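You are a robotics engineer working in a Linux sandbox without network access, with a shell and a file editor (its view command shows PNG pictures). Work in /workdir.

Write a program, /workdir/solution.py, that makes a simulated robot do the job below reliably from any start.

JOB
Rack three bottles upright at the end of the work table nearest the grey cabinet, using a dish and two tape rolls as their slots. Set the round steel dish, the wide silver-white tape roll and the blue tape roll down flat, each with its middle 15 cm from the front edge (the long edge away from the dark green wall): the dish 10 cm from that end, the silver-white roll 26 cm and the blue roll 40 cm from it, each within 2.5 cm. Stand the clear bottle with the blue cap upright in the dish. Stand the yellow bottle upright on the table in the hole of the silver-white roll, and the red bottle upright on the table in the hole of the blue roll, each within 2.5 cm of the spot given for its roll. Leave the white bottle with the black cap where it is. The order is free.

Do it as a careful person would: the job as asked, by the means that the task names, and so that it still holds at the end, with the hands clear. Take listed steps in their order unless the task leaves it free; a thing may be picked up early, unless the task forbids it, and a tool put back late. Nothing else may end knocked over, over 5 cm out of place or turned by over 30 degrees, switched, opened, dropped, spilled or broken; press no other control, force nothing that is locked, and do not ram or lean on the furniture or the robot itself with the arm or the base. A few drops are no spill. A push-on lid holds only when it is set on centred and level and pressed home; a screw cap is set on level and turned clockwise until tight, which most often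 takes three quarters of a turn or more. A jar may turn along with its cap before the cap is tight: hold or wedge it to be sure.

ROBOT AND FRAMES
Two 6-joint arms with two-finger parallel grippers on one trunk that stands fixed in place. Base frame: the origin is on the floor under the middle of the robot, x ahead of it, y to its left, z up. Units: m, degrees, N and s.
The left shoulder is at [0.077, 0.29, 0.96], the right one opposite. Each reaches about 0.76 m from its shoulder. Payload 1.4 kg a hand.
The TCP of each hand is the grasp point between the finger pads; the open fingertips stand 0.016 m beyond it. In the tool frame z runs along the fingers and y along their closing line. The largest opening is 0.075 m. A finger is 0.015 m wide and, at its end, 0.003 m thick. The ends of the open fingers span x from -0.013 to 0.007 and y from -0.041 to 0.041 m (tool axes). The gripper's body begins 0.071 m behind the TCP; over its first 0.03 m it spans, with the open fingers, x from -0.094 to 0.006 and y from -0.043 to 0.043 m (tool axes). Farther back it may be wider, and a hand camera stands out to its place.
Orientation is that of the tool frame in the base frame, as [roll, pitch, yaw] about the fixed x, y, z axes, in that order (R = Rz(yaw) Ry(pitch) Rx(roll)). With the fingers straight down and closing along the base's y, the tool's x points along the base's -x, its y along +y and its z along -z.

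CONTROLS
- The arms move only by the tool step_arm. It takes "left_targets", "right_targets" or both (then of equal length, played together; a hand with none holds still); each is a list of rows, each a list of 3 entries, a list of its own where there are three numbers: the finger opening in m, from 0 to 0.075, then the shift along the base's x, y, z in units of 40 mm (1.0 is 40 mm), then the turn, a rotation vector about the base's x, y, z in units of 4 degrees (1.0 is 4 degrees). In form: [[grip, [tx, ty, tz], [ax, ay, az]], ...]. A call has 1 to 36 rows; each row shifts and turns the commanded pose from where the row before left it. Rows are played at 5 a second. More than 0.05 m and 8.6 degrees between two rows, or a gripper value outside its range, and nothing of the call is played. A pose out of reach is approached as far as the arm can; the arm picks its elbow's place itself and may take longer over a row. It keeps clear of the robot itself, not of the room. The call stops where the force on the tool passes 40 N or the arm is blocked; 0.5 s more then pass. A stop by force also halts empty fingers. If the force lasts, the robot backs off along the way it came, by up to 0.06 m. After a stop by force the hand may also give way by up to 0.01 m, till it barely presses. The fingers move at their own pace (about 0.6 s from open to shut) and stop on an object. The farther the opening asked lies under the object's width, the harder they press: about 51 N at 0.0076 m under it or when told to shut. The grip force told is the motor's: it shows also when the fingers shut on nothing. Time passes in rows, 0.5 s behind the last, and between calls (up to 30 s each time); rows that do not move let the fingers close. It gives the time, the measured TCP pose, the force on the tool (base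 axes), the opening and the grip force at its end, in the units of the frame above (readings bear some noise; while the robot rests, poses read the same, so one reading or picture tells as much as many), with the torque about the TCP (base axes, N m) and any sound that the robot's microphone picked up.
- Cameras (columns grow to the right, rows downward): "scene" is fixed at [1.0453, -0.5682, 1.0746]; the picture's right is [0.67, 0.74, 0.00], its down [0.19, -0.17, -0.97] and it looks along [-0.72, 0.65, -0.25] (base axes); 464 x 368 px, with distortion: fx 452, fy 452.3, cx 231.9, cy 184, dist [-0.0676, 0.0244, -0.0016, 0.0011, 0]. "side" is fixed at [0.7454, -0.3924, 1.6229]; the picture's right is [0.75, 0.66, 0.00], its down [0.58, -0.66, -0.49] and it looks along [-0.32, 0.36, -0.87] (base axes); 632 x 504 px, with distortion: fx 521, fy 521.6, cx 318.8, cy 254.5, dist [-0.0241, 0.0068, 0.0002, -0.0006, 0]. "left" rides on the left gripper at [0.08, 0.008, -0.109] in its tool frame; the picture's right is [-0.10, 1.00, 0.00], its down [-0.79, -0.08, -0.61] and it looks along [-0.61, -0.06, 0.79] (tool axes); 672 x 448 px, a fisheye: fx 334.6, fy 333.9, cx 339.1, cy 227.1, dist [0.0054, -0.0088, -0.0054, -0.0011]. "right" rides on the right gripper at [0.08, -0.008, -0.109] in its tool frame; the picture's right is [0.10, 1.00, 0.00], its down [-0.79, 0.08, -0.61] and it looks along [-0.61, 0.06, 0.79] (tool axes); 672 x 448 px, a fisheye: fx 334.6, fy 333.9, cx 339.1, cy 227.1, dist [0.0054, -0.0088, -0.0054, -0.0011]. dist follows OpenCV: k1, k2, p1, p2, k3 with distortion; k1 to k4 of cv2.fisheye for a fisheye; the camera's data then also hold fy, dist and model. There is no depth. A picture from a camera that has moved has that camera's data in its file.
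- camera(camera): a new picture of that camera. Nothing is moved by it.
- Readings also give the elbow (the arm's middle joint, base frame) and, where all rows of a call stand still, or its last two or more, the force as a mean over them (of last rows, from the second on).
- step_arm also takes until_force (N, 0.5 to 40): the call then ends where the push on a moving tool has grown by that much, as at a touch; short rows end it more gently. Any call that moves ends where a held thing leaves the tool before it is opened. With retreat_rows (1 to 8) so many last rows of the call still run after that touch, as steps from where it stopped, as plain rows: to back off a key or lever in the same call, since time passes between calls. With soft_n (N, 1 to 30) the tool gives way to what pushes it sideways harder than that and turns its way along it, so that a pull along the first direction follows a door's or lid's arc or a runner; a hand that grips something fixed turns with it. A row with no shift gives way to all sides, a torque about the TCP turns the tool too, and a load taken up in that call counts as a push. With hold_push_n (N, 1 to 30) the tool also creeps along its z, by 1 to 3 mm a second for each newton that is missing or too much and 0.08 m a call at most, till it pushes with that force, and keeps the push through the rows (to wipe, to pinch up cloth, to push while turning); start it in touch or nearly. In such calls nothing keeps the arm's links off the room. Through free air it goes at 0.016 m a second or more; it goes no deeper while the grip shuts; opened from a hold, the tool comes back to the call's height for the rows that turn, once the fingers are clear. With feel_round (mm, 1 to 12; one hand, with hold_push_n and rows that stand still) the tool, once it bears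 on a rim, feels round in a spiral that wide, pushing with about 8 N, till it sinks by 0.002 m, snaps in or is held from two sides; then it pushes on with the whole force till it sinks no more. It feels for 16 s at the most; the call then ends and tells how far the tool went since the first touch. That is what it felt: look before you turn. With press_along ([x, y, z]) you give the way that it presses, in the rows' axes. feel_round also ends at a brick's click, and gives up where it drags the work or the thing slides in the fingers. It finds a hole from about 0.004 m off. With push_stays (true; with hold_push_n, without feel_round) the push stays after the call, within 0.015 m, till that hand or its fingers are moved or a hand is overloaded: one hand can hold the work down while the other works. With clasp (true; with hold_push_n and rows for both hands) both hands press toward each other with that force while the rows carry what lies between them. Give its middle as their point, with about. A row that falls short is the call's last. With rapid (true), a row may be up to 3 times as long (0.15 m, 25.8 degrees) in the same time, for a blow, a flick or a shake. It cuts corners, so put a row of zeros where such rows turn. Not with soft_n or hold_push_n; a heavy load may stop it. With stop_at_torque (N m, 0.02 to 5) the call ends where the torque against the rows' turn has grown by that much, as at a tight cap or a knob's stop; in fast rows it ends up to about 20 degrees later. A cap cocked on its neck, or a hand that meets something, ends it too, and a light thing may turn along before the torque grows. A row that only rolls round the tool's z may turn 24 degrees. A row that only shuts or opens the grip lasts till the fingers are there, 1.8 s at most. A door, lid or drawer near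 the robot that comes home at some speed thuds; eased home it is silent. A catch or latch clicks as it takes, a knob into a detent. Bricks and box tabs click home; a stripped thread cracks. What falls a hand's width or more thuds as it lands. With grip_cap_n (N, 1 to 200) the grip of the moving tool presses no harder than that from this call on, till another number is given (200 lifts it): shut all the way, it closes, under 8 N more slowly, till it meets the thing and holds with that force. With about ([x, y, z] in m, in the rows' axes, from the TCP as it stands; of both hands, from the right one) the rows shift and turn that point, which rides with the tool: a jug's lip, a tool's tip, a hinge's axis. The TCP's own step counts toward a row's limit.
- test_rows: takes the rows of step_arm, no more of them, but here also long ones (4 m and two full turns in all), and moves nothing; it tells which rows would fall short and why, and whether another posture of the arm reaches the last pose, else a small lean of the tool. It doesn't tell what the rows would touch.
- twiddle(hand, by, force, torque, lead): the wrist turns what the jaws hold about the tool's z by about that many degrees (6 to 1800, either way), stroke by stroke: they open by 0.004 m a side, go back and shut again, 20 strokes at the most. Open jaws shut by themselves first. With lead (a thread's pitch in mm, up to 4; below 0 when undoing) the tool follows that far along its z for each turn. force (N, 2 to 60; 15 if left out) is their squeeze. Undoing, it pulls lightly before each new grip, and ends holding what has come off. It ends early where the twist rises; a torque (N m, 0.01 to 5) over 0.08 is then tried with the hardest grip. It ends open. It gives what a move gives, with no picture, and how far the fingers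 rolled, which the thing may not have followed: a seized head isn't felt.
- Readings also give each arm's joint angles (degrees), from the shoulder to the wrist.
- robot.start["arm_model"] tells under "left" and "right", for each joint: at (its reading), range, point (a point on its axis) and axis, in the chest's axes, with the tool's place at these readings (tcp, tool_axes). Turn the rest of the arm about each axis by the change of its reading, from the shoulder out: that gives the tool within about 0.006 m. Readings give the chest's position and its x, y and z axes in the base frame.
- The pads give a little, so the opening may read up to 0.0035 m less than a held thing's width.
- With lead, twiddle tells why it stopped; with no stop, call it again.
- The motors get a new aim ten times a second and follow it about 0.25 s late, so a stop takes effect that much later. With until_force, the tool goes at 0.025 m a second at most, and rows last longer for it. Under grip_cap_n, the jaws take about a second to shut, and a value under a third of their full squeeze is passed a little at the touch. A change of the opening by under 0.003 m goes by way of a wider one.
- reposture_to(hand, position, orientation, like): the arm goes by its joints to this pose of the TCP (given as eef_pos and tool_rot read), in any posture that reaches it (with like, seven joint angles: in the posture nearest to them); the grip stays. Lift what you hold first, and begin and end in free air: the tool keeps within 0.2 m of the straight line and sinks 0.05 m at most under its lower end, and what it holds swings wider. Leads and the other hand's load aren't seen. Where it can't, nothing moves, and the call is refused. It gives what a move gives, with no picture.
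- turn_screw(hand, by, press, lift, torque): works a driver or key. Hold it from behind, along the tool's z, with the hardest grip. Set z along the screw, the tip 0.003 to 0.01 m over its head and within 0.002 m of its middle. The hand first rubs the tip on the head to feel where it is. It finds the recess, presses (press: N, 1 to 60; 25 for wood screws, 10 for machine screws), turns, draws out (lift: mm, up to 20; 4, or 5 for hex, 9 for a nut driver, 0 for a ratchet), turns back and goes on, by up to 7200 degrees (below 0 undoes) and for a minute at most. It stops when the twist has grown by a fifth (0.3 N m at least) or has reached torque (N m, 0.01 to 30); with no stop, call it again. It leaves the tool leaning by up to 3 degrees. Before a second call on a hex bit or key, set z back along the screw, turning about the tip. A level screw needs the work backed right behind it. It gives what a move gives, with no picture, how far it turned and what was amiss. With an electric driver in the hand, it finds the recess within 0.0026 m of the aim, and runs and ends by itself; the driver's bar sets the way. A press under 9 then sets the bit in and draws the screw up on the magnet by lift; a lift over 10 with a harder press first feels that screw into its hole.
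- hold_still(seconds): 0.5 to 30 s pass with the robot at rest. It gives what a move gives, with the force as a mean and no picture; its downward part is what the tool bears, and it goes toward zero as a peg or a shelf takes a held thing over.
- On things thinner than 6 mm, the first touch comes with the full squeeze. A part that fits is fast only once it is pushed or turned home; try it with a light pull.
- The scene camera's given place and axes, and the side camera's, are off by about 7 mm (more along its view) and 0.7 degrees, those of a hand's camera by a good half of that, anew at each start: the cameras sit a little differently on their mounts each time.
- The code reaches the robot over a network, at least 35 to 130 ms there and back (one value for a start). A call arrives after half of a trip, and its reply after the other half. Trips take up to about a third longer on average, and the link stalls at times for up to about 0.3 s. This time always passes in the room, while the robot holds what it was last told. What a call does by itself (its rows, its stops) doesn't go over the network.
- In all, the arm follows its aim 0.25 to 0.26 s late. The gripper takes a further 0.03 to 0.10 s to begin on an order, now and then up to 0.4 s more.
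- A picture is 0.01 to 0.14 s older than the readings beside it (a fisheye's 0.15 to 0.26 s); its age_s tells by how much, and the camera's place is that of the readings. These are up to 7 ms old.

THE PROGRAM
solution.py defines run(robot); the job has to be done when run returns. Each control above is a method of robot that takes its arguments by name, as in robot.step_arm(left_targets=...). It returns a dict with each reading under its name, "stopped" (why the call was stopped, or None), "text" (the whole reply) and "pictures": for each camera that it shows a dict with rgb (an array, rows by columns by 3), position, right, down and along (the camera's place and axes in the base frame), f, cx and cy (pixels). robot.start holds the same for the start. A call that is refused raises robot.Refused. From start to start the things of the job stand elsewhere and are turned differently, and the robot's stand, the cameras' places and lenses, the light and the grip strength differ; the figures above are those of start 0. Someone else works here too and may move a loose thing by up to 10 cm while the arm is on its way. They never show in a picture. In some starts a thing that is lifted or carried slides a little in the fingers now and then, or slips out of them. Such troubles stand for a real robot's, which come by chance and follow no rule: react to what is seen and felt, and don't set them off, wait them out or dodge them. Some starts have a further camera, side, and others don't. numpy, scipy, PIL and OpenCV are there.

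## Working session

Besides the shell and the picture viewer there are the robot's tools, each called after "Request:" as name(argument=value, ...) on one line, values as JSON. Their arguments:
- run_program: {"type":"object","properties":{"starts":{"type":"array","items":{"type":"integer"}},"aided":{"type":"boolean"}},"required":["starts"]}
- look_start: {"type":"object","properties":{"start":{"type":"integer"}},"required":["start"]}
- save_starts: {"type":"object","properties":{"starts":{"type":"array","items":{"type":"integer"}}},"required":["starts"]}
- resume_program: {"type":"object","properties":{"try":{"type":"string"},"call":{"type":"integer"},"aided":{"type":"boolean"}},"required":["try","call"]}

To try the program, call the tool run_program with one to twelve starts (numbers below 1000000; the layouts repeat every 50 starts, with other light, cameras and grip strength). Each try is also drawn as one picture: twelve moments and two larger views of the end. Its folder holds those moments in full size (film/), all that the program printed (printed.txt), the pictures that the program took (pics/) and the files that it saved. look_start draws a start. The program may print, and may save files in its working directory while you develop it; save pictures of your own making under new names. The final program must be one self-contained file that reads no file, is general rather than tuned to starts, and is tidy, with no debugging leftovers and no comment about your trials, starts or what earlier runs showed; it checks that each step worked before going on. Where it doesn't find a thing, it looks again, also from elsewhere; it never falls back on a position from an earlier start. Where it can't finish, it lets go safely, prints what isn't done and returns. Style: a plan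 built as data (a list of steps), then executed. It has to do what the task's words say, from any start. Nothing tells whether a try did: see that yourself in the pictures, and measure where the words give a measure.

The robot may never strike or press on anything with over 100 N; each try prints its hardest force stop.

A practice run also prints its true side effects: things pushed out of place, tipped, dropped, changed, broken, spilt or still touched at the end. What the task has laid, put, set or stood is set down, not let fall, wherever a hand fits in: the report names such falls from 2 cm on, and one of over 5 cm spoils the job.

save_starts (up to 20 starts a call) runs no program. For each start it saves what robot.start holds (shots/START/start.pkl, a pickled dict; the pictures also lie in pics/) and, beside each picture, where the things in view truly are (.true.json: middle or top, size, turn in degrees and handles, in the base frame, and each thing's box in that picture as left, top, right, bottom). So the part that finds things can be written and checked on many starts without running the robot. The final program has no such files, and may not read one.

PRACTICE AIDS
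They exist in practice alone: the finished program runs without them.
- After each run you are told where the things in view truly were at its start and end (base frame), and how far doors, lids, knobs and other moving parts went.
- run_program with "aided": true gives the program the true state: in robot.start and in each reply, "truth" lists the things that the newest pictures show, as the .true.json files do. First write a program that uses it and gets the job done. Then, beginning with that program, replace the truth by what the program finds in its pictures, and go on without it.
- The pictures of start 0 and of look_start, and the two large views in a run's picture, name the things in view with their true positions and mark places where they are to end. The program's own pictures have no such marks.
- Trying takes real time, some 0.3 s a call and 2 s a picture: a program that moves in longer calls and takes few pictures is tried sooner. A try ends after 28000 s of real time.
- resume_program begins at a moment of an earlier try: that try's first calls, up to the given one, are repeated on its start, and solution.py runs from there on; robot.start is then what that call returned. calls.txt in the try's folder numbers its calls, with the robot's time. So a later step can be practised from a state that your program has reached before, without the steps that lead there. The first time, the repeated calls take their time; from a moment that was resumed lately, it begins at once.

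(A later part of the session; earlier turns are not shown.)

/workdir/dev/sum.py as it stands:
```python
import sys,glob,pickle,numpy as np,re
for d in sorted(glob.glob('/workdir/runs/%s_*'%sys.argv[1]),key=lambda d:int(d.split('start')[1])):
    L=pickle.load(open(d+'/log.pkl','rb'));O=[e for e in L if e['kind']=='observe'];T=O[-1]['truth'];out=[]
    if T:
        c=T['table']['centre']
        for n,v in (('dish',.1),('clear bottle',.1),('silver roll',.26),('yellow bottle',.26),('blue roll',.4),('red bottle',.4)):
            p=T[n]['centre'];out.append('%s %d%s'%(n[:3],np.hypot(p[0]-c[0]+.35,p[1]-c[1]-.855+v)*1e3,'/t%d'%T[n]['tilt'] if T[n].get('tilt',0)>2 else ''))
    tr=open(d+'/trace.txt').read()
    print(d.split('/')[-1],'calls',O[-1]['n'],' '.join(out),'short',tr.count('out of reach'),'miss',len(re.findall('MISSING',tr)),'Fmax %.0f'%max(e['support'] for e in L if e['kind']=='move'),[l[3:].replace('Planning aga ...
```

Request:
run_program(starts=[28,78,17,31,77,50,106,64,117,125], aided=true)

```text
start 28: the program ran to its end; ended at 345 s after 176 calls; force stops 0; side effects: none; picture: runs/017_start28/film.png
truly, at the start (base frame, m): steel parts dish middle [0.515, -0.11, 0.781], turned -90.0 degrees; work table middle [0.83, -0.425, 0.38], turned -90.0 degrees; distilled water bottle middle [0.379, 0.119, 0.844], turned -70.0 degrees; stock parts dish top [0.515, -0.11, 0.774], turned -90.0 degrees; duct tape middle [0.391, -0.277, 0.784], turned -97.0 degrees; guitar polish bottle middle [0.397, -0.044, 0.824], turned -172.0 degrees; masking tape middle [0.53, -0.26, 0.772], turned -90.0 degrees; string cleaner bottle middle [0.393, -0.143, 0.824], turned 35.0 degrees; bottle cap middle [0.379, 0.119, 0.923], turned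 -70.0 degrees; bottle cap middle [0.393, -0.143, 0.883], turned 35.0 degrees; bottle cap middle [0.397, -0.044, 0.883], turned -172.0 degrees; bottle cap middle [0.45, -0.38, 0.883], turned -90.0 degrees; fret polish bottle middle [0.45, -0.38, 0.824], turned -90.0 degrees; bench tuner middle [0.66, 0.075, 0.777], turned -82.0 degrees; old string coil middle [0.65, 0.295, 0.762], turned -90.0 degrees; old string coil middle [0.68, 0.195, 0.762], turned -90.0 degrees
truly, at the end (base frame, m): steel parts dish middle [0.485, 0.328, 0.781], turned -32.0 degrees; work table middle [0.83, -0.425, 0.38], turned -90.0 degrees; distilled water bottle middle [0.477, 0.334, 0.858], turned -42.0 degrees; stock parts dish top [0.485, 0.328, 0.774], turned -32.0 degrees; duct tape middle [0.485, 0.168, 0.784], turned -50.0 degrees; guitar polish bottle middle [0.486, 0.168, 0.824], turned -97.0 degrees; masking tape middle [0.478, 0.027, 0.772], turned -118.0 degrees; string cleaner bottle middle [0.483, 0.024, 0.824], turned 65.0 degrees; bottle cap middle [0.477, 0.334, 0.937], turned -42.0 degrees; bottle cap middle [0.486, 0.168, 0.883], turned -97.0 degrees; bottle cap middle [0.45, -0.38, 0.883], turned -90.0 degrees; fret polish bottle middle [0.45, -0.38, 0.824], turned -90.0 degrees; bottle cap middle [0.483, 0.024, 0.883], turned 65.0 degrees; old string coil middle [0.65, 0.295, 0.762], turned -90.0 degrees
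truly, parts that move: tuner power button slides from 0 (shut) to 2 (open) mm: -0 at the start, -0 to -0 on the way, -0 at the end; capo lever turns from 0 (shut) to 30 (open) degrees: -0 at the start, -0 to -0 on the way, -0 at the end; winder chuck turns from 0 (shut) to 360 (open) degrees: -0 at the start, -0 to -0 on the way, -0 at the end; sanitiser lid turns from 0 (shut) to 100 (open) degrees: -0 at the start, -0 to -0 on the way, -0 at the end; sanitiser start button slides from 0 (shut) to 1 (open) mm: -0 at the start, -0 to -0 on the way, -0 at the end
62 Planning again: the silver roll is not seen where it was expected
176 All three bottles are racked.

start 78: the program ran to its end; ended at 371 s after 189 calls; force stops 0; side effects: none; picture: runs/017_start78/film.png
truly, at the start (base frame, m): steel parts dish middle [0.515, -0.11, 0.781], turned -90.0 degrees; work table middle [0.83, -0.425, 0.38], turned -90.0 degrees; distilled water bottle middle [0.379, 0.119, 0.844], turned -70.0 degrees; stock parts dish top [0.515, -0.11, 0.774], turned -90.0 degrees; duct tape middle [0.391, -0.277, 0.784], turned -97.0 degrees; guitar polish bottle middle [0.397, -0.044, 0.824], turned -172.0 degrees; masking tape middle [0.53, -0.26, 0.772], turned -90.0 degrees; string cleaner bottle middle [0.393, -0.143, 0.824], turned 35.0 degrees; bottle cap middle [0.379, 0.119, 0.923], turned -70.0 degrees; bottle cap middle [0.397, -0.044, 0.883], turned -172.0 degrees; bottle cap middle [0.45, -0.38, 0.883], turned -90.0 degrees; fret polish bottle middle [0.45, -0.38, 0.824], turned -90.0 degrees; bottle cap middle [0.393, -0.143, 0.883], turned 35.0 degrees; bench tuner middle [0.66, 0.075, 0.777], turned -82.0 degrees; tuner power button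 middle [0.689, 0.043, 0.795], slid to -0.0 (shut 0.0, open 0.002); old string coil middle [0.68, 0.195, 0.762], turned -90.0 degrees
truly, at the end (base frame, m): steel parts dish middle [0.486, 0.327, 0.781], turned -31.0 degrees; work table middle [0.83, -0.425, 0.38], turned -90.0 degrees; distilled water bottle middle [0.486, 0.326, 0.858], turned -40.0 degrees; stock parts dish top [0.486, 0.327, 0.774], turned -31.0 degrees; duct tape middle [0.482, 0.167, 0.784], turned -79.0 degrees; guitar polish bottle middle [0.484, 0.167, 0.824], turned -177.0 degrees; masking tape middle [0.478, 0.027, 0.772], turned -88.0 degrees; string cleaner bottle middle [0.481, 0.029, 0.824], turned 70.0 degrees; bottle cap middle [0.486, 0.326, 0.937], turned -40.0 degrees; bottle cap middle [0.484, 0.167, 0.883], turned -177.0 degrees; bottle cap middle [0.45, -0.38, 0.883], turned -90.0 degrees; bottle cap middle [0.481, 0.029, 0.883], turned 70.0 degrees; fret polish bottle middle [0.45, -0.38, 0.824], turned -90.0 degrees; old string coil middle [0.65, 0.295, 0.762], turned -90.0 degrees
truly, parts that move: tuner power button slides from 0 (shut) to 2 (open) mm: -0 at the start, -0 to -0 on the way, -0 at the end; capo lever turns from 0 (shut) to 30 (open) degrees: -0 at the start, -0 to -0 on the way, -0 at the end; winder chuck turns from 0 (shut) to 360 (open) degrees: -0 at the start, -0 to -0 on the way, -0 at the end; sanitiser lid turns from 0 (shut) to 100 (open) degrees: -0 at the start, -0 to -0 on the way, -0 at the end; sanitiser start button slides from 0 (shut) to 1 (open) mm: -0 at the start, -0 to -0 on the way, -0 at the end
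189 All three bottles are racked.

start 17: the program ran to its end; ended at 361 s after 191 calls; force stops 0; side effects: none; picture: runs/017_start17/film.png
truly, at the start (base frame, m): steel parts dish middle [0.565, -0.11, 0.781], turned -90.0 degrees; work table middle [0.88, -0.425, 0.38], turned -90.0 degrees; distilled water bottle middle [0.411, 0.055, 0.844], turned -173.0 degrees; stock parts dish top [0.565, -0.11, 0.774], turned -90.0 degrees; duct tape middle [0.444, -0.263, 0.784], turned -3.0 degrees; guitar polish bottle middle [0.417, -0.049, 0.824], turned -127.0 degrees; masking tape middle [0.58, -0.26, 0.772], turned -90.0 degrees; string cleaner bottle middle [0.425, -0.156, 0.824], turned 51.0 degrees; bottle cap middle [0.411, 0.055, 0.923], turned -173.0 degrees; bottle cap middle [0.417, -0.049, 0.883], turned -127.0 degrees; bottle cap middle [0.5, -0.38, 0.883], turned -90.0 degrees; bottle cap middle [0.425, -0.156, 0.883], turned 51.0 degrees; fret polish bottle middle [0.5, -0.38, 0.824], turned -90.0 degrees
truly, at the end (base frame, m): steel parts dish middle [0.535, 0.33, 0.781], turned -104.0 degrees; work table middle [0.88, -0.425, 0.38], turned -90.0 degrees; distilled water bottle middle [0.535, 0.327, 0.858], turned -143.0 degrees; stock parts dish top [0.535, 0.33, 0.774], turned -104.0 degrees; duct tape middle [0.532, 0.169, 0.784], turned 39.0 degrees; guitar polish bottle middle [0.537, 0.167, 0.824], turned -96.0 degrees; masking tape middle [0.533, 0.031, 0.772], turned -88.0 degrees; string cleaner bottle middle [0.538, 0.037, 0.824], turned 67.0 degrees; bottle cap middle [0.535, 0.327, 0.937], turned -143.0 degrees; bottle cap middle [0.537, 0.167, 0.883], turned -96.0 degrees; bottle cap middle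 [0.5, -0.38, 0.883], turned -90.0 degrees; bottle cap middle [0.538, 0.037, 0.883], turned 67.0 degrees; fret polish bottle middle [0.5, -0.38, 0.824], turned -90.0 degrees
truly, parts that move: tuner power button slides from 0 (shut) to 2 (open) mm: -0 at the start, -0 to -0 on the way, -0 at the end; capo lever turns from 0 (shut) to 30 (open) degrees: -0 at the start, -0 to -0 on the way, -0 at the end; winder chuck turns from 0 (shut) to 360 (open) degrees: -0 at the start, -0 to -0 on the way, -0 at the end; sanitiser lid turns from 0 (shut) to 100 (open) degrees: -0 at the start, -0 to -0 on the way, -0 at the end; sanitiser start button slides from 0 (shut) to 1 (open) mm: -0 at the start, -0 to -0 on the way, -0 at the end
191 All three bottles are racked.

start 31: the program ran to its end; ended at 317 s after 164 calls; force stops 0; side effects: none; picture: runs/017_start31/film.png
truly, at the start (base frame, m): steel parts dish middle [0.445, -0.05, 0.781], turned -9.0 degrees; work table middle [0.78, -0.425, 0.38], turned -90.0 degrees; distilled water bottle middle [0.37, 0.1, 0.844], turned -83.0 degrees; stock parts dish top [0.445, -0.05, 0.774], turned -9.0 degrees; duct tape middle [0.35, -0.25, 0.784], turned -90.0 degrees; guitar polish bottle middle [0.316, -0.006, 0.824], turned -72.0 degrees; masking tape middle [0.48, -0.26, 0.772], turned -90.0 degrees; string cleaner bottle middle [0.301, -0.096, 0.824], turned 179.0 degrees; bottle cap middle [0.37, 0.1, 0.923], turned -83.0 degrees; bottle cap middle [0.316, -0.006, 0.883], turned -72.0 degrees; bottle cap middle [0.4, -0.38, 0.883], turned -90.0 degrees; bottle cap middle [0.301, -0.096, 0.883], turned 179.0 degrees; fret polish bottle middle [0.4, -0.38, 0.824], turned -90.0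 degrees; bench tuner middle [0.61, 0.075, 0.777], turned -82.0 degrees; tuner power button middle [0.639, 0.043, 0.795], slid to -0.0 (shut 0.0, open 0.002); old string coil middle [0.63, 0.195, 0.762], turned -90.0 degrees
truly, at the end (base frame, m): steel parts dish middle [0.432, 0.328, 0.781], turned 96.0 degrees; work table middle [0.78, -0.425, 0.38], turned -90.0 degrees; distilled water bottle middle [0.432, 0.329, 0.858], turned -52.0 degrees; stock parts dish top [0.432, 0.328, 0.774], turned 96.0 degrees; duct tape middle [0.431, 0.169, 0.784], turned -17.0 degrees; guitar polish bottle middle [0.432, 0.169, 0.824], turned 1.0 degrees; masking tape middle [0.432, 0.027, 0.772], turned -41.0 degrees; string cleaner bottle middle [0.429, 0.029, 0.824], turned -150.0 degrees; bottle cap middle [0.432, 0.329, 0.937], turned -52.0 degrees; bottle cap middle [0.432, 0.169, 0.883], turned 1.0 degrees; bottle cap middle [0.4, -0.38, 0.883], turned -90.0 degrees; fret polish bottle middle [0.4, -0.38, 0.824], turned -90.0 degrees; bottle cap middle [0.429, 0.029, 0.883], turned -150.0 degrees; old string coil middle [0.6, 0.295, 0.762], turned -90.0 degrees; old string coil middle [0.63, 0.195, 0.762], turned -90.0 degrees; bench tuner middle [0.61, 0.075, 0.777], turned -82.0 degrees
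truly, parts that move: tuner power button slides from 0 (shut) to 2 (open) mm: -0 at the start, -0 to -0 on the way, -0 at the end; capo lever turns from 0 (shut) to 30 (open) degrees: -0 at the start, -0 to -0 on the way, -0 at the end; winder chuck turns from 0 (shut) to 360 (open) degrees: -0 at the start, -0 to -0 on the way, -0 at the end; sanitiser lid turns from 0 (shut) to 100 (open) degrees: -0 at the start, -0 to -0 on the way, -0 at the end
164 All three bottles are racked.

start 77: the program ran to its end; ended at 383 s after 194 calls; force stops 0; side effects: none; picture: runs/017_start77/film.png
truly, at the start (base frame, m): steel parts dish middle [0.565, -0.11, 0.781], turned -90.0 degrees; work table middle [0.88, -0.425, 0.38], turned -90.0 degrees; distilled water bottle middle [0.415, 0.182, 0.844], turned 9.0 degrees; stock parts dish top [0.565, -0.11, 0.774], turned -90.0 degrees; duct tape middle [0.45, -0.25, 0.784], turned -90.0 degrees; guitar polish bottle middle [0.469, 0.021, 0.824], turned 1.0 degrees; masking tape middle [0.58, -0.26, 0.772], turned -90.0 degrees; string cleaner bottle middle [0.42, -0.094, 0.824], turned -153.0 degrees; bottle cap middle [0.415, 0.182, 0.923], turned 9.0 degrees; bottle cap middle [0.42, -0.094, 0.883], turned -153.0 degrees; bottle cap middle [0.469, 0.021, 0.883], turned 1.0 degrees; bottle cap middle [0.5, -0.38, 0.883], turned -90.0 degrees; fret polish bottle middle [0.5, -0.38, 0.824], turned -90.0 degrees
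truly, at the end (base frame, m): steel parts dish middle [0.529, 0.33, 0.781], turned -60.0 degrees; work table middle [0.88, -0.425, 0.38], turned -90.0 degrees; distilled water bottle middle [0.53, 0.33, 0.858], turned 24.0 degrees; stock parts dish top [0.529, 0.33, 0.774], turned -60.0 degrees; duct tape middle [0.531, 0.171, 0.784], turned -121.0 degrees; guitar polish bottle middle [0.531, 0.171, 0.824], turned -14.0 degrees; masking tape middle [0.534, 0.03, 0.772], turned -88.0 degrees; string cleaner bottle middle [0.538, 0.027, 0.824], turned -138.0 degrees; bottle cap middle [0.53, 0.33, 0.937], turned 24.0 degrees; bottle cap middle [0.531, 0.171, 0.883], turned -14.0 degrees; bottle cap middle [0.5, -0.38, 0.883], turned -90.0 degrees; fret polish bottle middle [0.5, -0.38, 0.824], turned -90.0 degrees; bottle cap middle [0.538, 0.027, 0.883], turned -138.0 degrees
truly, parts that move: tuner power button slides from 0 (shut) to 2 (open) mm: -0 at the start, -0 to -0 on the way, -0 at the end; winder chuck turns from 0 (shut) to 360 (open) degrees: -0 at the start, -0 to -0 on the way, -0 at the end; capo lever turns from 0 (shut) to 30 (open) degrees: -0 at the start, -0 to -0 on the way, -0 at the end; sanitiser lid turns from 0 (shut) to 100 (open) degrees: -0 at the start, -0 to -0 on the way, -0 at the end; sanitiser start button slides from 0 (shut) to 1 (open) mm: -0 at the start, -0 to -0 on the way, -0 at the end
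194 All three bottles are racked.

start 50: the program ran to its end; ended at 401 s after 207 calls; force stops 0; side effects: none; picture: runs/017_start50/film.png
truly, at the start (base frame, m): steel parts dish middle [0.565, -0.11, 0.781], turned -90.0 degrees; work table middle [0.88, -0.425, 0.38], turned -90.0 degrees; distilled water bottle middle [0.467, 0.173, 0.844], turned 33.0 degrees; stock parts dish top [0.565, -0.11, 0.774], turned -90.0 degrees; duct tape middle [0.45, -0.25, 0.784], turned -90.0 degrees; guitar polish bottle middle [0.443, 0.023, 0.824], turned 5.0 degrees; masking tape middle [0.58, -0.26, 0.772], turned -90.0 degrees; string cleaner bottle middle [0.44, -0.13, 0.824], turned -140.0 degrees; bottle cap middle [0.44, -0.13, 0.883], turned -140.0 degrees; bottle cap middle [0.467, 0.173, 0.923], turned 33.0 degrees; bottle cap middle [0.443, 0.023, 0.883], turned 5.0 degrees; bottle cap middle [0.5, -0.38, 0.883], turned -90.0 degrees; fret polish bottle middle [0.5, -0.38, 0.824], turned -90.0 degrees
truly, at the end (base frame, m): steel parts dish middle [0.534, 0.327, 0.781], turned -59.0 degrees; work table middle [0.88, -0.425, 0.38], turned -90.0 degrees; distilled water bottle middle [0.534, 0.327, 0.858], turned 50.0 degrees; stock parts dish top [0.534, 0.327, 0.774], turned -59.0 degrees; duct tape middle [0.535, 0.17, 0.784], turned -48.0 degrees; guitar polish bottle middle [0.536, 0.171, 0.824], turned 20.0 degrees; masking tape middle [0.53, 0.028, 0.772], turned -86.0 degrees; string cleaner bottle middle [0.537, 0.023, 0.824], turned -125.0 degrees; bottle cap middle [0.534, 0.327, 0.937], turned 50.0 degrees; bottle cap middle [0.536, 0.171, 0.883], turned 20.0 degrees; bottle cap middle [0.5, -0.38,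 0.883], turned -90.0 degrees; fret polish bottle middle [0.5, -0.38, 0.824], turned -90.0 degrees; bottle cap middle [0.537, 0.023, 0.883], turned -125.0 degrees
truly, parts that move: tuner power button slides from 0 (shut) to 2 (open) mm: -0 at the start, -0 to -0 on the way, -0 at the end; winder chuck turns from 0 (shut) to 360 (open) degrees: -0 at the start, -0 to -0 on the way, -0 at the end; winder direction switch slides from -2 (shut) to 2 (open) mm: -2 at the start, -2 to -2 on the way, -2 at the end; capo lever turns from 0 (shut) to 30 (open) degrees: -0 at the start, -0 to -0 on the way, -0 at the end; sanitiser lid turns from 0 (shut) to 100 (open) degrees: -0 at the start, -0 to -0 on the way, -0 at the end
63 Planning again: the silver roll is not seen where it was expected
80 Planning again: the silver roll does not sit well in the fingers
207 All three bottles are racked.

start 106: the program ran to its end; ended at 303 s after 164 calls; force stops 0; side effects: none; picture: runs/017_start106/film.png
truly, at the start (base frame, m): steel parts dish middle [0.515, -0.06, 0.781], turned -90.0 degrees; work table middle [0.83, -0.375, 0.38], turned -90.0 degrees; distilled water bottle middle [0.378, 0.235, 0.844], turned -66.0 degrees; stock parts dish top [0.515, -0.06, 0.774], turned -90.0 degrees; duct tape middle [0.4, -0.2, 0.784], turned -90.0 degrees; guitar polish bottle middle [0.405, 0.012, 0.824], turned -86.0 degrees; masking tape middle [0.53, -0.21, 0.772], turned -90.0 degrees; string cleaner bottle middle [0.371, -0.086, 0.824], turned -81.0 degrees; bottle cap middle [0.371, -0.086, 0.883], turned -81.0 degrees; bottle cap middle [0.378, 0.235, 0.923], turned -66.0 degrees; bottle cap middle [0.405, 0.012, 0.883], turned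 -86.0 degrees; bottle cap middle [0.45, -0.33, 0.883], turned -90.0 degrees; fret polish bottle middle [0.45, -0.33, 0.824], turned -90.0 degrees; bench tuner middle [0.66, 0.125, 0.777], turned -82.0 degrees; tuner power button middle [0.689, 0.093, 0.795], slid to -0.0 (shut 0.0, open 0.002); old string coil middle [0.68, 0.245, 0.762], turned -90.0 degrees
truly, at the end (base frame, m): steel parts dish middle [0.482, 0.378, 0.781], turned -16.0 degrees; work table middle [0.83, -0.375, 0.38], turned -90.0 degrees; distilled water bottle middle [0.481, 0.379, 0.858], turned -36.0 degrees; stock parts dish top [0.482, 0.378, 0.774], turned -16.0 degrees; duct tape middle [0.482, 0.219, 0.784], turned -43.0 degrees; guitar polish bottle middle [0.484, 0.219, 0.824], turned -71.0 degrees; masking tape middle [0.481, 0.076, 0.772], turned -49.0 degrees; string cleaner bottle middle [0.483, 0.075, 0.824], turned -66.0 degrees; bottle cap middle [0.481, 0.379, 0.937], turned -36.0 degrees; bottle cap middle [0.484, 0.219, 0.883], turned -71.0 degrees; bottle cap middle [0.483, 0.075, 0.883], turned -66.0 degrees; bottle cap middle [0.45, -0.33, 0.883], turned -90.0 degrees; fret polish bottle middle [0.45, -0.33, 0.824], turned -90.0 degrees; old string coil middle [0.65, 0.345, 0.762], turned -90.0 degrees
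truly, parts that move: tuner power button slides from 0 (shut) to 2 (open) mm: -0 at the start, -0 to -0 on the way, -0 at the end; capo lever turns from 0 (shut) to 30 (open) degrees: -0 at the start, -0 to -0 on the way, -0 at the end; winder chuck turns from 0 (shut) to 360 (open) degrees: -0 at the start, -0 to -0 on the way, -0 at the end; sanitiser lid turns from 0 (shut) to 100 (open) degrees: -0 at the start, -0 to -0 on the way, -0 at the end
164 All three bottles are racked.

start 64: the program ran to its end; ended at 308 s after 165 calls; force stops 0; side effects: none; picture: runs/017_start64/film.png
truly, at the start (base frame, m): steel parts dish middle [0.515, -0.06, 0.781], turned -90.0 degrees; work table middle [0.83, -0.375, 0.38], turned -90.0 degrees; distilled water bottle middle [0.387, 0.159, 0.844], turned 67.0 degrees; stock parts dish top [0.515, -0.06, 0.774], turned -90.0 degrees; duct tape middle [0.391, -0.214, 0.784], turned 88.0 degrees; guitar polish bottle middle [0.355, 0.049, 0.824], turned -89.0 degrees; masking tape middle [0.53, -0.21, 0.772], turned -90.0 degrees; string cleaner bottle middle [0.374, -0.044, 0.824], turned 37.0 degrees; bottle cap middle [0.387, 0.159, 0.923], turned 67.0 degrees; bottle cap middle [0.355, 0.049, 0.883], turned -89.0 degrees; bottle cap middle [0.374, -0.044, 0.883], turned 37.0 degrees; bottle cap middle [0.45, -0.33, 0.883], turned -90.0 degrees; fret polish bottle middle [0.45, -0.33, 0.824], turned -90.0 degrees; bench tuner middle [0.66, 0.125, 0.777], turned -82.0 degrees; tuner power button middle [0.689, 0.093, 0.795], slid to -0.0 (shut 0.0, open 0.002)
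truly, at the end (base frame, m): steel parts dish middle [0.484, 0.377, 0.781], turned -16.0 degrees; work table middle [0.83, -0.375, 0.38], turned -90.0 degrees; distilled water bottle middle [0.483, 0.376, 0.858], turned 116.0 degrees; stock parts dish top [0.484, 0.377, 0.774], turned -16.0 degrees; duct tape middle [0.483, 0.218, 0.784], turned 137.0 degrees; guitar polish bottle middle [0.485, 0.218, 0.824], turned -29.0 degrees; masking tape middle [0.482, 0.079, 0.772], turned -87.0 degrees; string cleaner bottle middle [0.481, 0.08, 0.824], turned 51.0 degrees; bottle cap middle [0.483, 0.376, 0.937], turned 116.0 degrees; bottle cap middle [0.485, 0.218, 0.883], turned -29.0 degrees; bottle cap middle [0.481, 0.08, 0.883], turned 51.0 degrees; bottle cap middle [0.45, -0.33, 0.883], turned -90.0 degrees; fret polish bottle middle [0.45, -0.33, 0.824], turned -90.0 degrees; old string coil middle [0.65, 0.345, 0.762], turned -90.0 degrees
truly, parts that move: tuner power button slides from 0 (shut) to 2 (open) mm: -0 at the start, -0 to -0 on the way, -0 at the end; capo lever turns from 0 (shut) to 30 (open) degrees: -0 at the start, -0 to -0 on the way, -0 at the end; winder chuck turns from 0 (shut) to 360 (open) degrees: -0 at the start, -0 to -0 on the way, -0 at the end; sanitiser lid turns from 0 (shut) to 100 (open) degrees: -0 at the start, -0 to -0 on the way, -0 at the end; winder direction switch slides from -2 (shut) to 2 (open) mm: -2 at the start, -2 to -2 on the way, -2 at the end
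165 All three bottles are racked.

start 117: the program ran to its end; ended at 451 s after 223 calls; force stops 0; side effects: none; picture: runs/017_start117/film.png
truly, at the start (base frame, m): steel parts dish middle [0.565, -0.11, 0.781], turned -90.0 degrees; work table middle [0.88, -0.425, 0.38], turned -90.0 degrees; distilled water bottle middle [0.411, 0.055, 0.844], turned -173.0 degrees; stock parts dish top [0.565, -0.11, 0.774], turned -90.0 degrees; duct tape middle [0.444, -0.263, 0.784], turned -3.0 degrees; guitar polish bottle middle [0.417, -0.049, 0.824], turned -127.0 degrees; masking tape middle [0.58, -0.26, 0.772], turned -90.0 degrees; string cleaner bottle middle [0.425, -0.156, 0.824], turned 51.0 degrees; bottle cap middle [0.411, 0.055, 0.923], turned -173.0 degrees; bottle cap middle [0.417, -0.049, 0.883], turned -127.0 degrees; bottle cap middle [0.5, -0.38, 0.883], turned -90.0 degrees; bottle cap middle [0.425, -0.156, 0.883], turned 51.0 degrees; fret polish bottle middle [0.5, -0.38, 0.824], turned -90.0 degrees
truly, at the end (base frame, m): steel parts dish middle [0.537, 0.329, 0.781], turned -49.0 degrees; work table middle [0.88, -0.425, 0.38], turned -90.0 degrees; distilled water bottle middle [0.537, 0.326, 0.858], turned -143.0 degrees; stock parts dish top [0.537, 0.329, 0.774], turned -49.0 degrees; duct tape middle [0.531, 0.17, 0.784], turned 11.0 degrees; guitar polish bottle middle [0.537, 0.169, 0.824], turned -97.0 degrees; masking tape middle [0.529, 0.027, 0.772], turned -31.0 degrees; string cleaner bottle middle [0.534, 0.032, 0.824], turned 66.0 degrees; bottle cap middle [0.537, 0.326, 0.937], turned -143.0 degrees; bottle cap middle [0.537, 0.169, 0.883], turned -97.0 degrees; bottle cap middle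 [0.5, -0.38, 0.883], turned -90.0 degrees; bottle cap middle [0.534, 0.032, 0.883], turned 66.0 degrees; fret polish bottle middle [0.5, -0.38, 0.824], turned -90.0 degrees
truly, parts that move: tuner power button slides from 0 (shut) to 2 (open) mm: -0 at the start, -0 to -0 on the way, -0 at the end; capo lever turns from 0 (shut) to 30 (open) degrees: -0 at the start, -0 to -0 on the way, -0 at the end; winder chuck turns from 0 (shut) to 360 (open) degrees: -0 at the start, -0 to -0 on the way, -0 at the end; sanitiser lid turns from 0 (shut) to 100 (open) degrees: -0 at the start, -0 to -0 on the way, -0 at the end
10 Planning again: the dish is not seen where it was expected
81 Planning again: the right arm stopped in row 14 (right hand): the held thing left the tool; the commanded pose is now the measured one
223 All three bottles are racked.

start 125: the program ran to its end; ended at 371 s after 201 calls; force stops 0; side effects: none; picture: runs/017_start125/film.png
truly, at the start (base frame, m): steel parts dish middle [0.465, -0.16, 0.781], turned -90.0 degrees; work table middle [0.78, -0.475, 0.38], turned -90.0 degrees; distilled water bottle middle [0.367, 0.136, 0.844], turned 136.0 degrees; stock parts dish top [0.465, -0.16, 0.774], turned -90.0 degrees; duct tape middle [0.35, -0.3, 0.784], turned -90.0 degrees; guitar polish bottle middle [0.356, -0.047, 0.824], turned 82.0 degrees; masking tape middle [0.48, -0.31, 0.772], turned -90.0 degrees; string cleaner bottle middle [0.301, -0.135, 0.824], turned 6.0 degrees; bottle cap middle [0.367, 0.136, 0.923], turned 136.0 degrees; bottle cap middle [0.356, -0.047, 0.883], turned 82.0 degrees; bottle cap middle [0.4, -0.43, 0.883], turned -90.0 degrees; fret polish bottle middle [0.4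, -0.43, 0.824], turned -90.0 degrees; bottle cap middle [0.301, -0.135, 0.883], turned 6.0 degrees; bench tuner middle [0.61, 0.025, 0.777], turned -82.0 degrees; tuner power button middle [0.639, -0.007, 0.795], slid to -0.0 (shut 0.0, open 0.002); old string coil middle [0.63, 0.145, 0.762], turned -90.0 degrees
truly, at the end (base frame, m): steel parts dish middle [0.435, 0.278, 0.781], turned -34.0 degrees; work table middle [0.78, -0.475, 0.38], turned -90.0 degrees; distilled water bottle middle [0.435, 0.278, 0.858], turned 166.0 degrees; duct tape middle [0.432, 0.121, 0.784], turned -2.0 degrees; guitar polish bottle middle [0.434, 0.121, 0.824], turned 100.0 degrees; masking tape middle [0.431, -0.021, 0.772], turned -43.0 degrees; string cleaner bottle middle [0.431, -0.021, 0.824], turned 13.0 degrees; bottle cap middle [0.435, 0.278, 0.937], turned 166.0 degrees; bottle cap middle [0.4, -0.43, 0.883], turned -90.0 degrees; bottle cap middle [0.434, 0.121, 0.883], turned 100.0 degrees; fret polish bottle middle [0.4, -0.43, 0.824], turned -90.0 degrees; bottle cap middle [0.431, -0.021, 0.883], turned 13.0 degrees; old string coil middle [0.6, 0.245, 0.762], turned -90.0 degrees; old string coil middle [0.63, 0.145, 0.762], turned -90.0 degrees
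truly, parts that move: tuner power button slides from 0 (shut) to 2 (open) mm: -0 at the start, -0 to -0 on the way, -0 at the end; winder chuck turns from 0 (shut) to 360 (open) degrees: -0 at the start, -0 to -0 on the way, -0 at the end; sanitiser lid turns from 0 (shut) to 100 (open) degrees: -0 at the start, -0 to -0 on the way, -0 at the end; capo lever turns from 0 (shut) to 30 (open) degrees: -0 at the start, -0 to -0 on the way, -0 at the end; sanitiser start button slides from 0 (shut) to 1 (open) mm: -0 at the start, -0 to -0 on the way, -0 at the end
8 Planning again: the dish is not seen where it was expected
76 Planning again: the silver roll does not sit well in the fingers
201 All three bottles are racked.
```

```bash
cd /workdir; python3 dev/sum.py 017; grep -n -B14 -A12 '!!.*held thing' runs/017_start117/trace.txt | cut -c1-260
```

```text
017_start17 calls 191 dis 5 cle 5 sil 2 yel 7 blu 3 red 10 short 0 miss 0 Fmax 5 []
017_start28 calls 176 dis 5 cle 5 sil 5 yel 6 blu 3 red 6 short 0 miss 0 Fmax 4 ['the silver roll is not seen where it was expected']
017_start31 calls 164 dis 2 cle 2 sil 1 yel 2 blu 3 red 1 short 0 miss 0 Fmax 4 []
017_start50 calls 207 dis 4 cle 4 sil 5 yel 6 blu 1 red 9 short 0 miss 1 Fmax 4 ['the silver roll is not seen where it was expected', 'the silver roll does not sit well in the fingers']
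017_start64 calls 165 dis 4 cle 4 sil 3 yel 5 blu 2 red 1 short 0 miss 1 Fmax 5 []
017_start77 calls 194 dis 1 cle 0 sil 1 yel 1 blu 4 red 8 short 0 miss 0 Fmax 4 []
017_start78 calls 189 dis 6 cle 7 sil 3 yel 5 blu 3 red 1 short 0 miss 0 Fmax 6 []
017_start106 calls 164 dis 2 cle 1 sil 2 yel 4 blu 4 red 5 short 0 miss 0 Fmax 5 []
017_start117 calls 223 dis 7 cle 8 sil 1 yel 7 blu 3 red 4 short 0 miss 3 Fmax 4 ['the dish is not seen where it was expected', 'the right arm stopped in row 14 (right hand): the held thing left the ']
017_start125 calls 201 dis 5 cle 5 sil 2 yel 4 blu 1 red 1 short 0 miss 1 Fmax 5 ['the dish is not seen where it was expected', 'the silver roll does not sit well in the fingers']
90-   70 t=147.7 r n=14 d=[112.1 192.5  44. ] p=[ 369.8 -276.5 1017.9] g=55.0/55.0 gf=0 F=[-1.4 -0.7 -0.9] 
91-        err [ 0.   0.3 -0.6] top 45
92-   71 LOOK right 0.3s blu 0.8/0.97 e=-1,0,1 | yel 0.7/0.91 e=-1,0,0 | red 0.9/0.89 e=0,0,0 | whi 0.9/0.91 e=0,0,0 | sil 1.0/0.97 e=0,0,0 | tab 0.77
93-   72 t=151.5 r n=12 d=[  40.6  -25.4 -176.8] p=[ 414.1 -299.7  844.5] g=55.0/55.0 gf=0 F=[-1.1  1.   1.9] 
94-        err [ 0.2 -0.  -0.2] top 0
95-   73 LOOK right 0.3s blu 0.3/0.96 e=0,0,1 | red 0.5/0.84 e=0,0,0 | whi 0.3/0.96 e=0,-1,0 | sil 0.9/0.98 e=0,-1,0 | tab 0.97
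96-   74 t=155.1 r n= 9 d=[ -0.9  -1.4 -44.3] p=[ 412.8 -301.4  800.1] g=55.0/55.0 gf=0 F=[0.4 0.7 2.2] 
97-   75 LOOK right 0.2s blu 0.2/0.91 e=0,0,1 | red 0.4/0.93 e=0,-1,0 | sil 0.8/0.98 e=0,-1,0 | tab 0.86
98-   76 t=157.4 r n= 6 d=[ 6.4  2.2 -2.9] p=[ 413.8 -300.5  793.7] g=55.0/55.0 gf=0 F=[-2.9 -0.5  1.1] 
99-   77 t=158.9 r n= 3 d=[0. 0. 0.] p=[ 414.7 -301.8  794.1] g=20.9/0.0 gf=50 F=[-3.9 -0.6  0.8] 
100-   78 t=161.0 r n= 7 d=[ 1.1  0.3 30.8] p=[ 407.8 -301.9  812.1] g=20.8/0.0 gf=50 F=[ 0.9 -0.2 -5.6] 
101-   79 LOOK scene 0.3s blu 1.0/0.90 e=-1,-1,1 | cle 0.8/0.77 e=-2,1,0 | whi 0.8/0.85 e=0,-1,0 | dis 0.9/0.73 e=-1,0,0 | tab 0.98
102-   80 LOOK right 0.3s blu 0.2/0.93 e=-1,0,1 | red 0.4/0.78 e=0,-1,0 | sil* 0.7/0.99 e=0,0,0 tilt 1/1 | tab 0.86
103-   81 t=165.8 r n=30 d=[ 92.1 301.3   5.5] p=[ 565.3 -242.8  856.7] g=0.0/0.0 gf=38 F=[3.9 0.3 0.4] STOP stopped in row 14 (right hand): the held thing left the tool; the commanded pose is now the measured one[stopped in row 14 (right hand): the held thing
104:!! Planning again: the right arm stopped in row 14 (right hand): the held thing left the tool; the commanded pose is now the measured one
105-   82 t=169.8 r n=17 d=[  1.    0.7 118.1] p=[ 566.2 -244.1  977.4] g=0.0/0.0 gf=39 F=[1.1 0.6 0.2] 
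106-   83 t=174.8 r n=20 d=[-321.9 -261.    43.2] p=[ 244.5 -503.7 1019.6] g=0.0/0.0 gf=38 F=[-1.6  2.7 -2.2] 
107-        err [ 0.4 -0.1  1.3] top 39
108-   84 t=178.3 l n=13 d=[  71.5 -217.8   -0. ] p=[ 314.4  274.8 1015.2] g=74.7/75.0 gf=0 F=[-2.3  1.  -1.4] 
109-        err [ 2.8  1.4 -2.3] top 2
110-   85 LOOK scene 3.1s blu 0.7/0.93 e=0,-1,1 | yel 0.7/0.67 e=-1,-1,0 | red 0.8/0.70 e=0,-1,0 | cle 0.8/0.73 e=-2,1,0 | whi 1.0/0.74 e=0,-1,0 | sil 0.7/0.90 e=-1,-1,-1 tilt 18/19 | dis 0.9/0.74 e=-1,0,0 | tab 0.98
111-   86 LOOK side 0.4s blu 0.6/0.84 e=0,-1,1 | yel 0.8/0.76 e=-1,-1,0 | red 0.8/0.73 e=0,0,0 | cle 0.9/0.82 e=-1,0,0 | whi 0.8/0.84 e=0,0,0 | sil 1.0/0.95 e=-1,-1,0 tilt 18/19 | dis 0.6/0.85 e=-1,0,0 | tab 0.85
112-   87 LOOK left 0.4s blu 0.5/0.76 e=-1,-1,1 | yel 1.0/0.70 e=0,-1,0 | red 0.9/0.71 e=0,-1,0 | cle 0.8/0.84 e=-1,0,0 | whi 0.5/0.71 e=0,0,0 | sil 0.5/0.95 e=-1,-1,0 tilt 18/19 | dis 0.7/0.92 e=-1,0,0 | tab 0.91
113-STEP silver roll right (0.09, 0.34) p19 y0 o55
114-   88 t=186.7 l n=13 d=[-70.  218.7   1.5] p=[ 244.7  491.1 1016.7] g=74.7/75.0 gf=0 F=[-1.6 -2.7 -1.9] 
115-        err [-2.2 -0.8  0. ] top 1
116-   89 t=190.6 r n=15 d=[205.7 218.   -2.9] p=[ 449.1 -287.  1019.7] g=55.4/55.0 gf=0 F=[-6.2 -0.3 -3.3] 
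```

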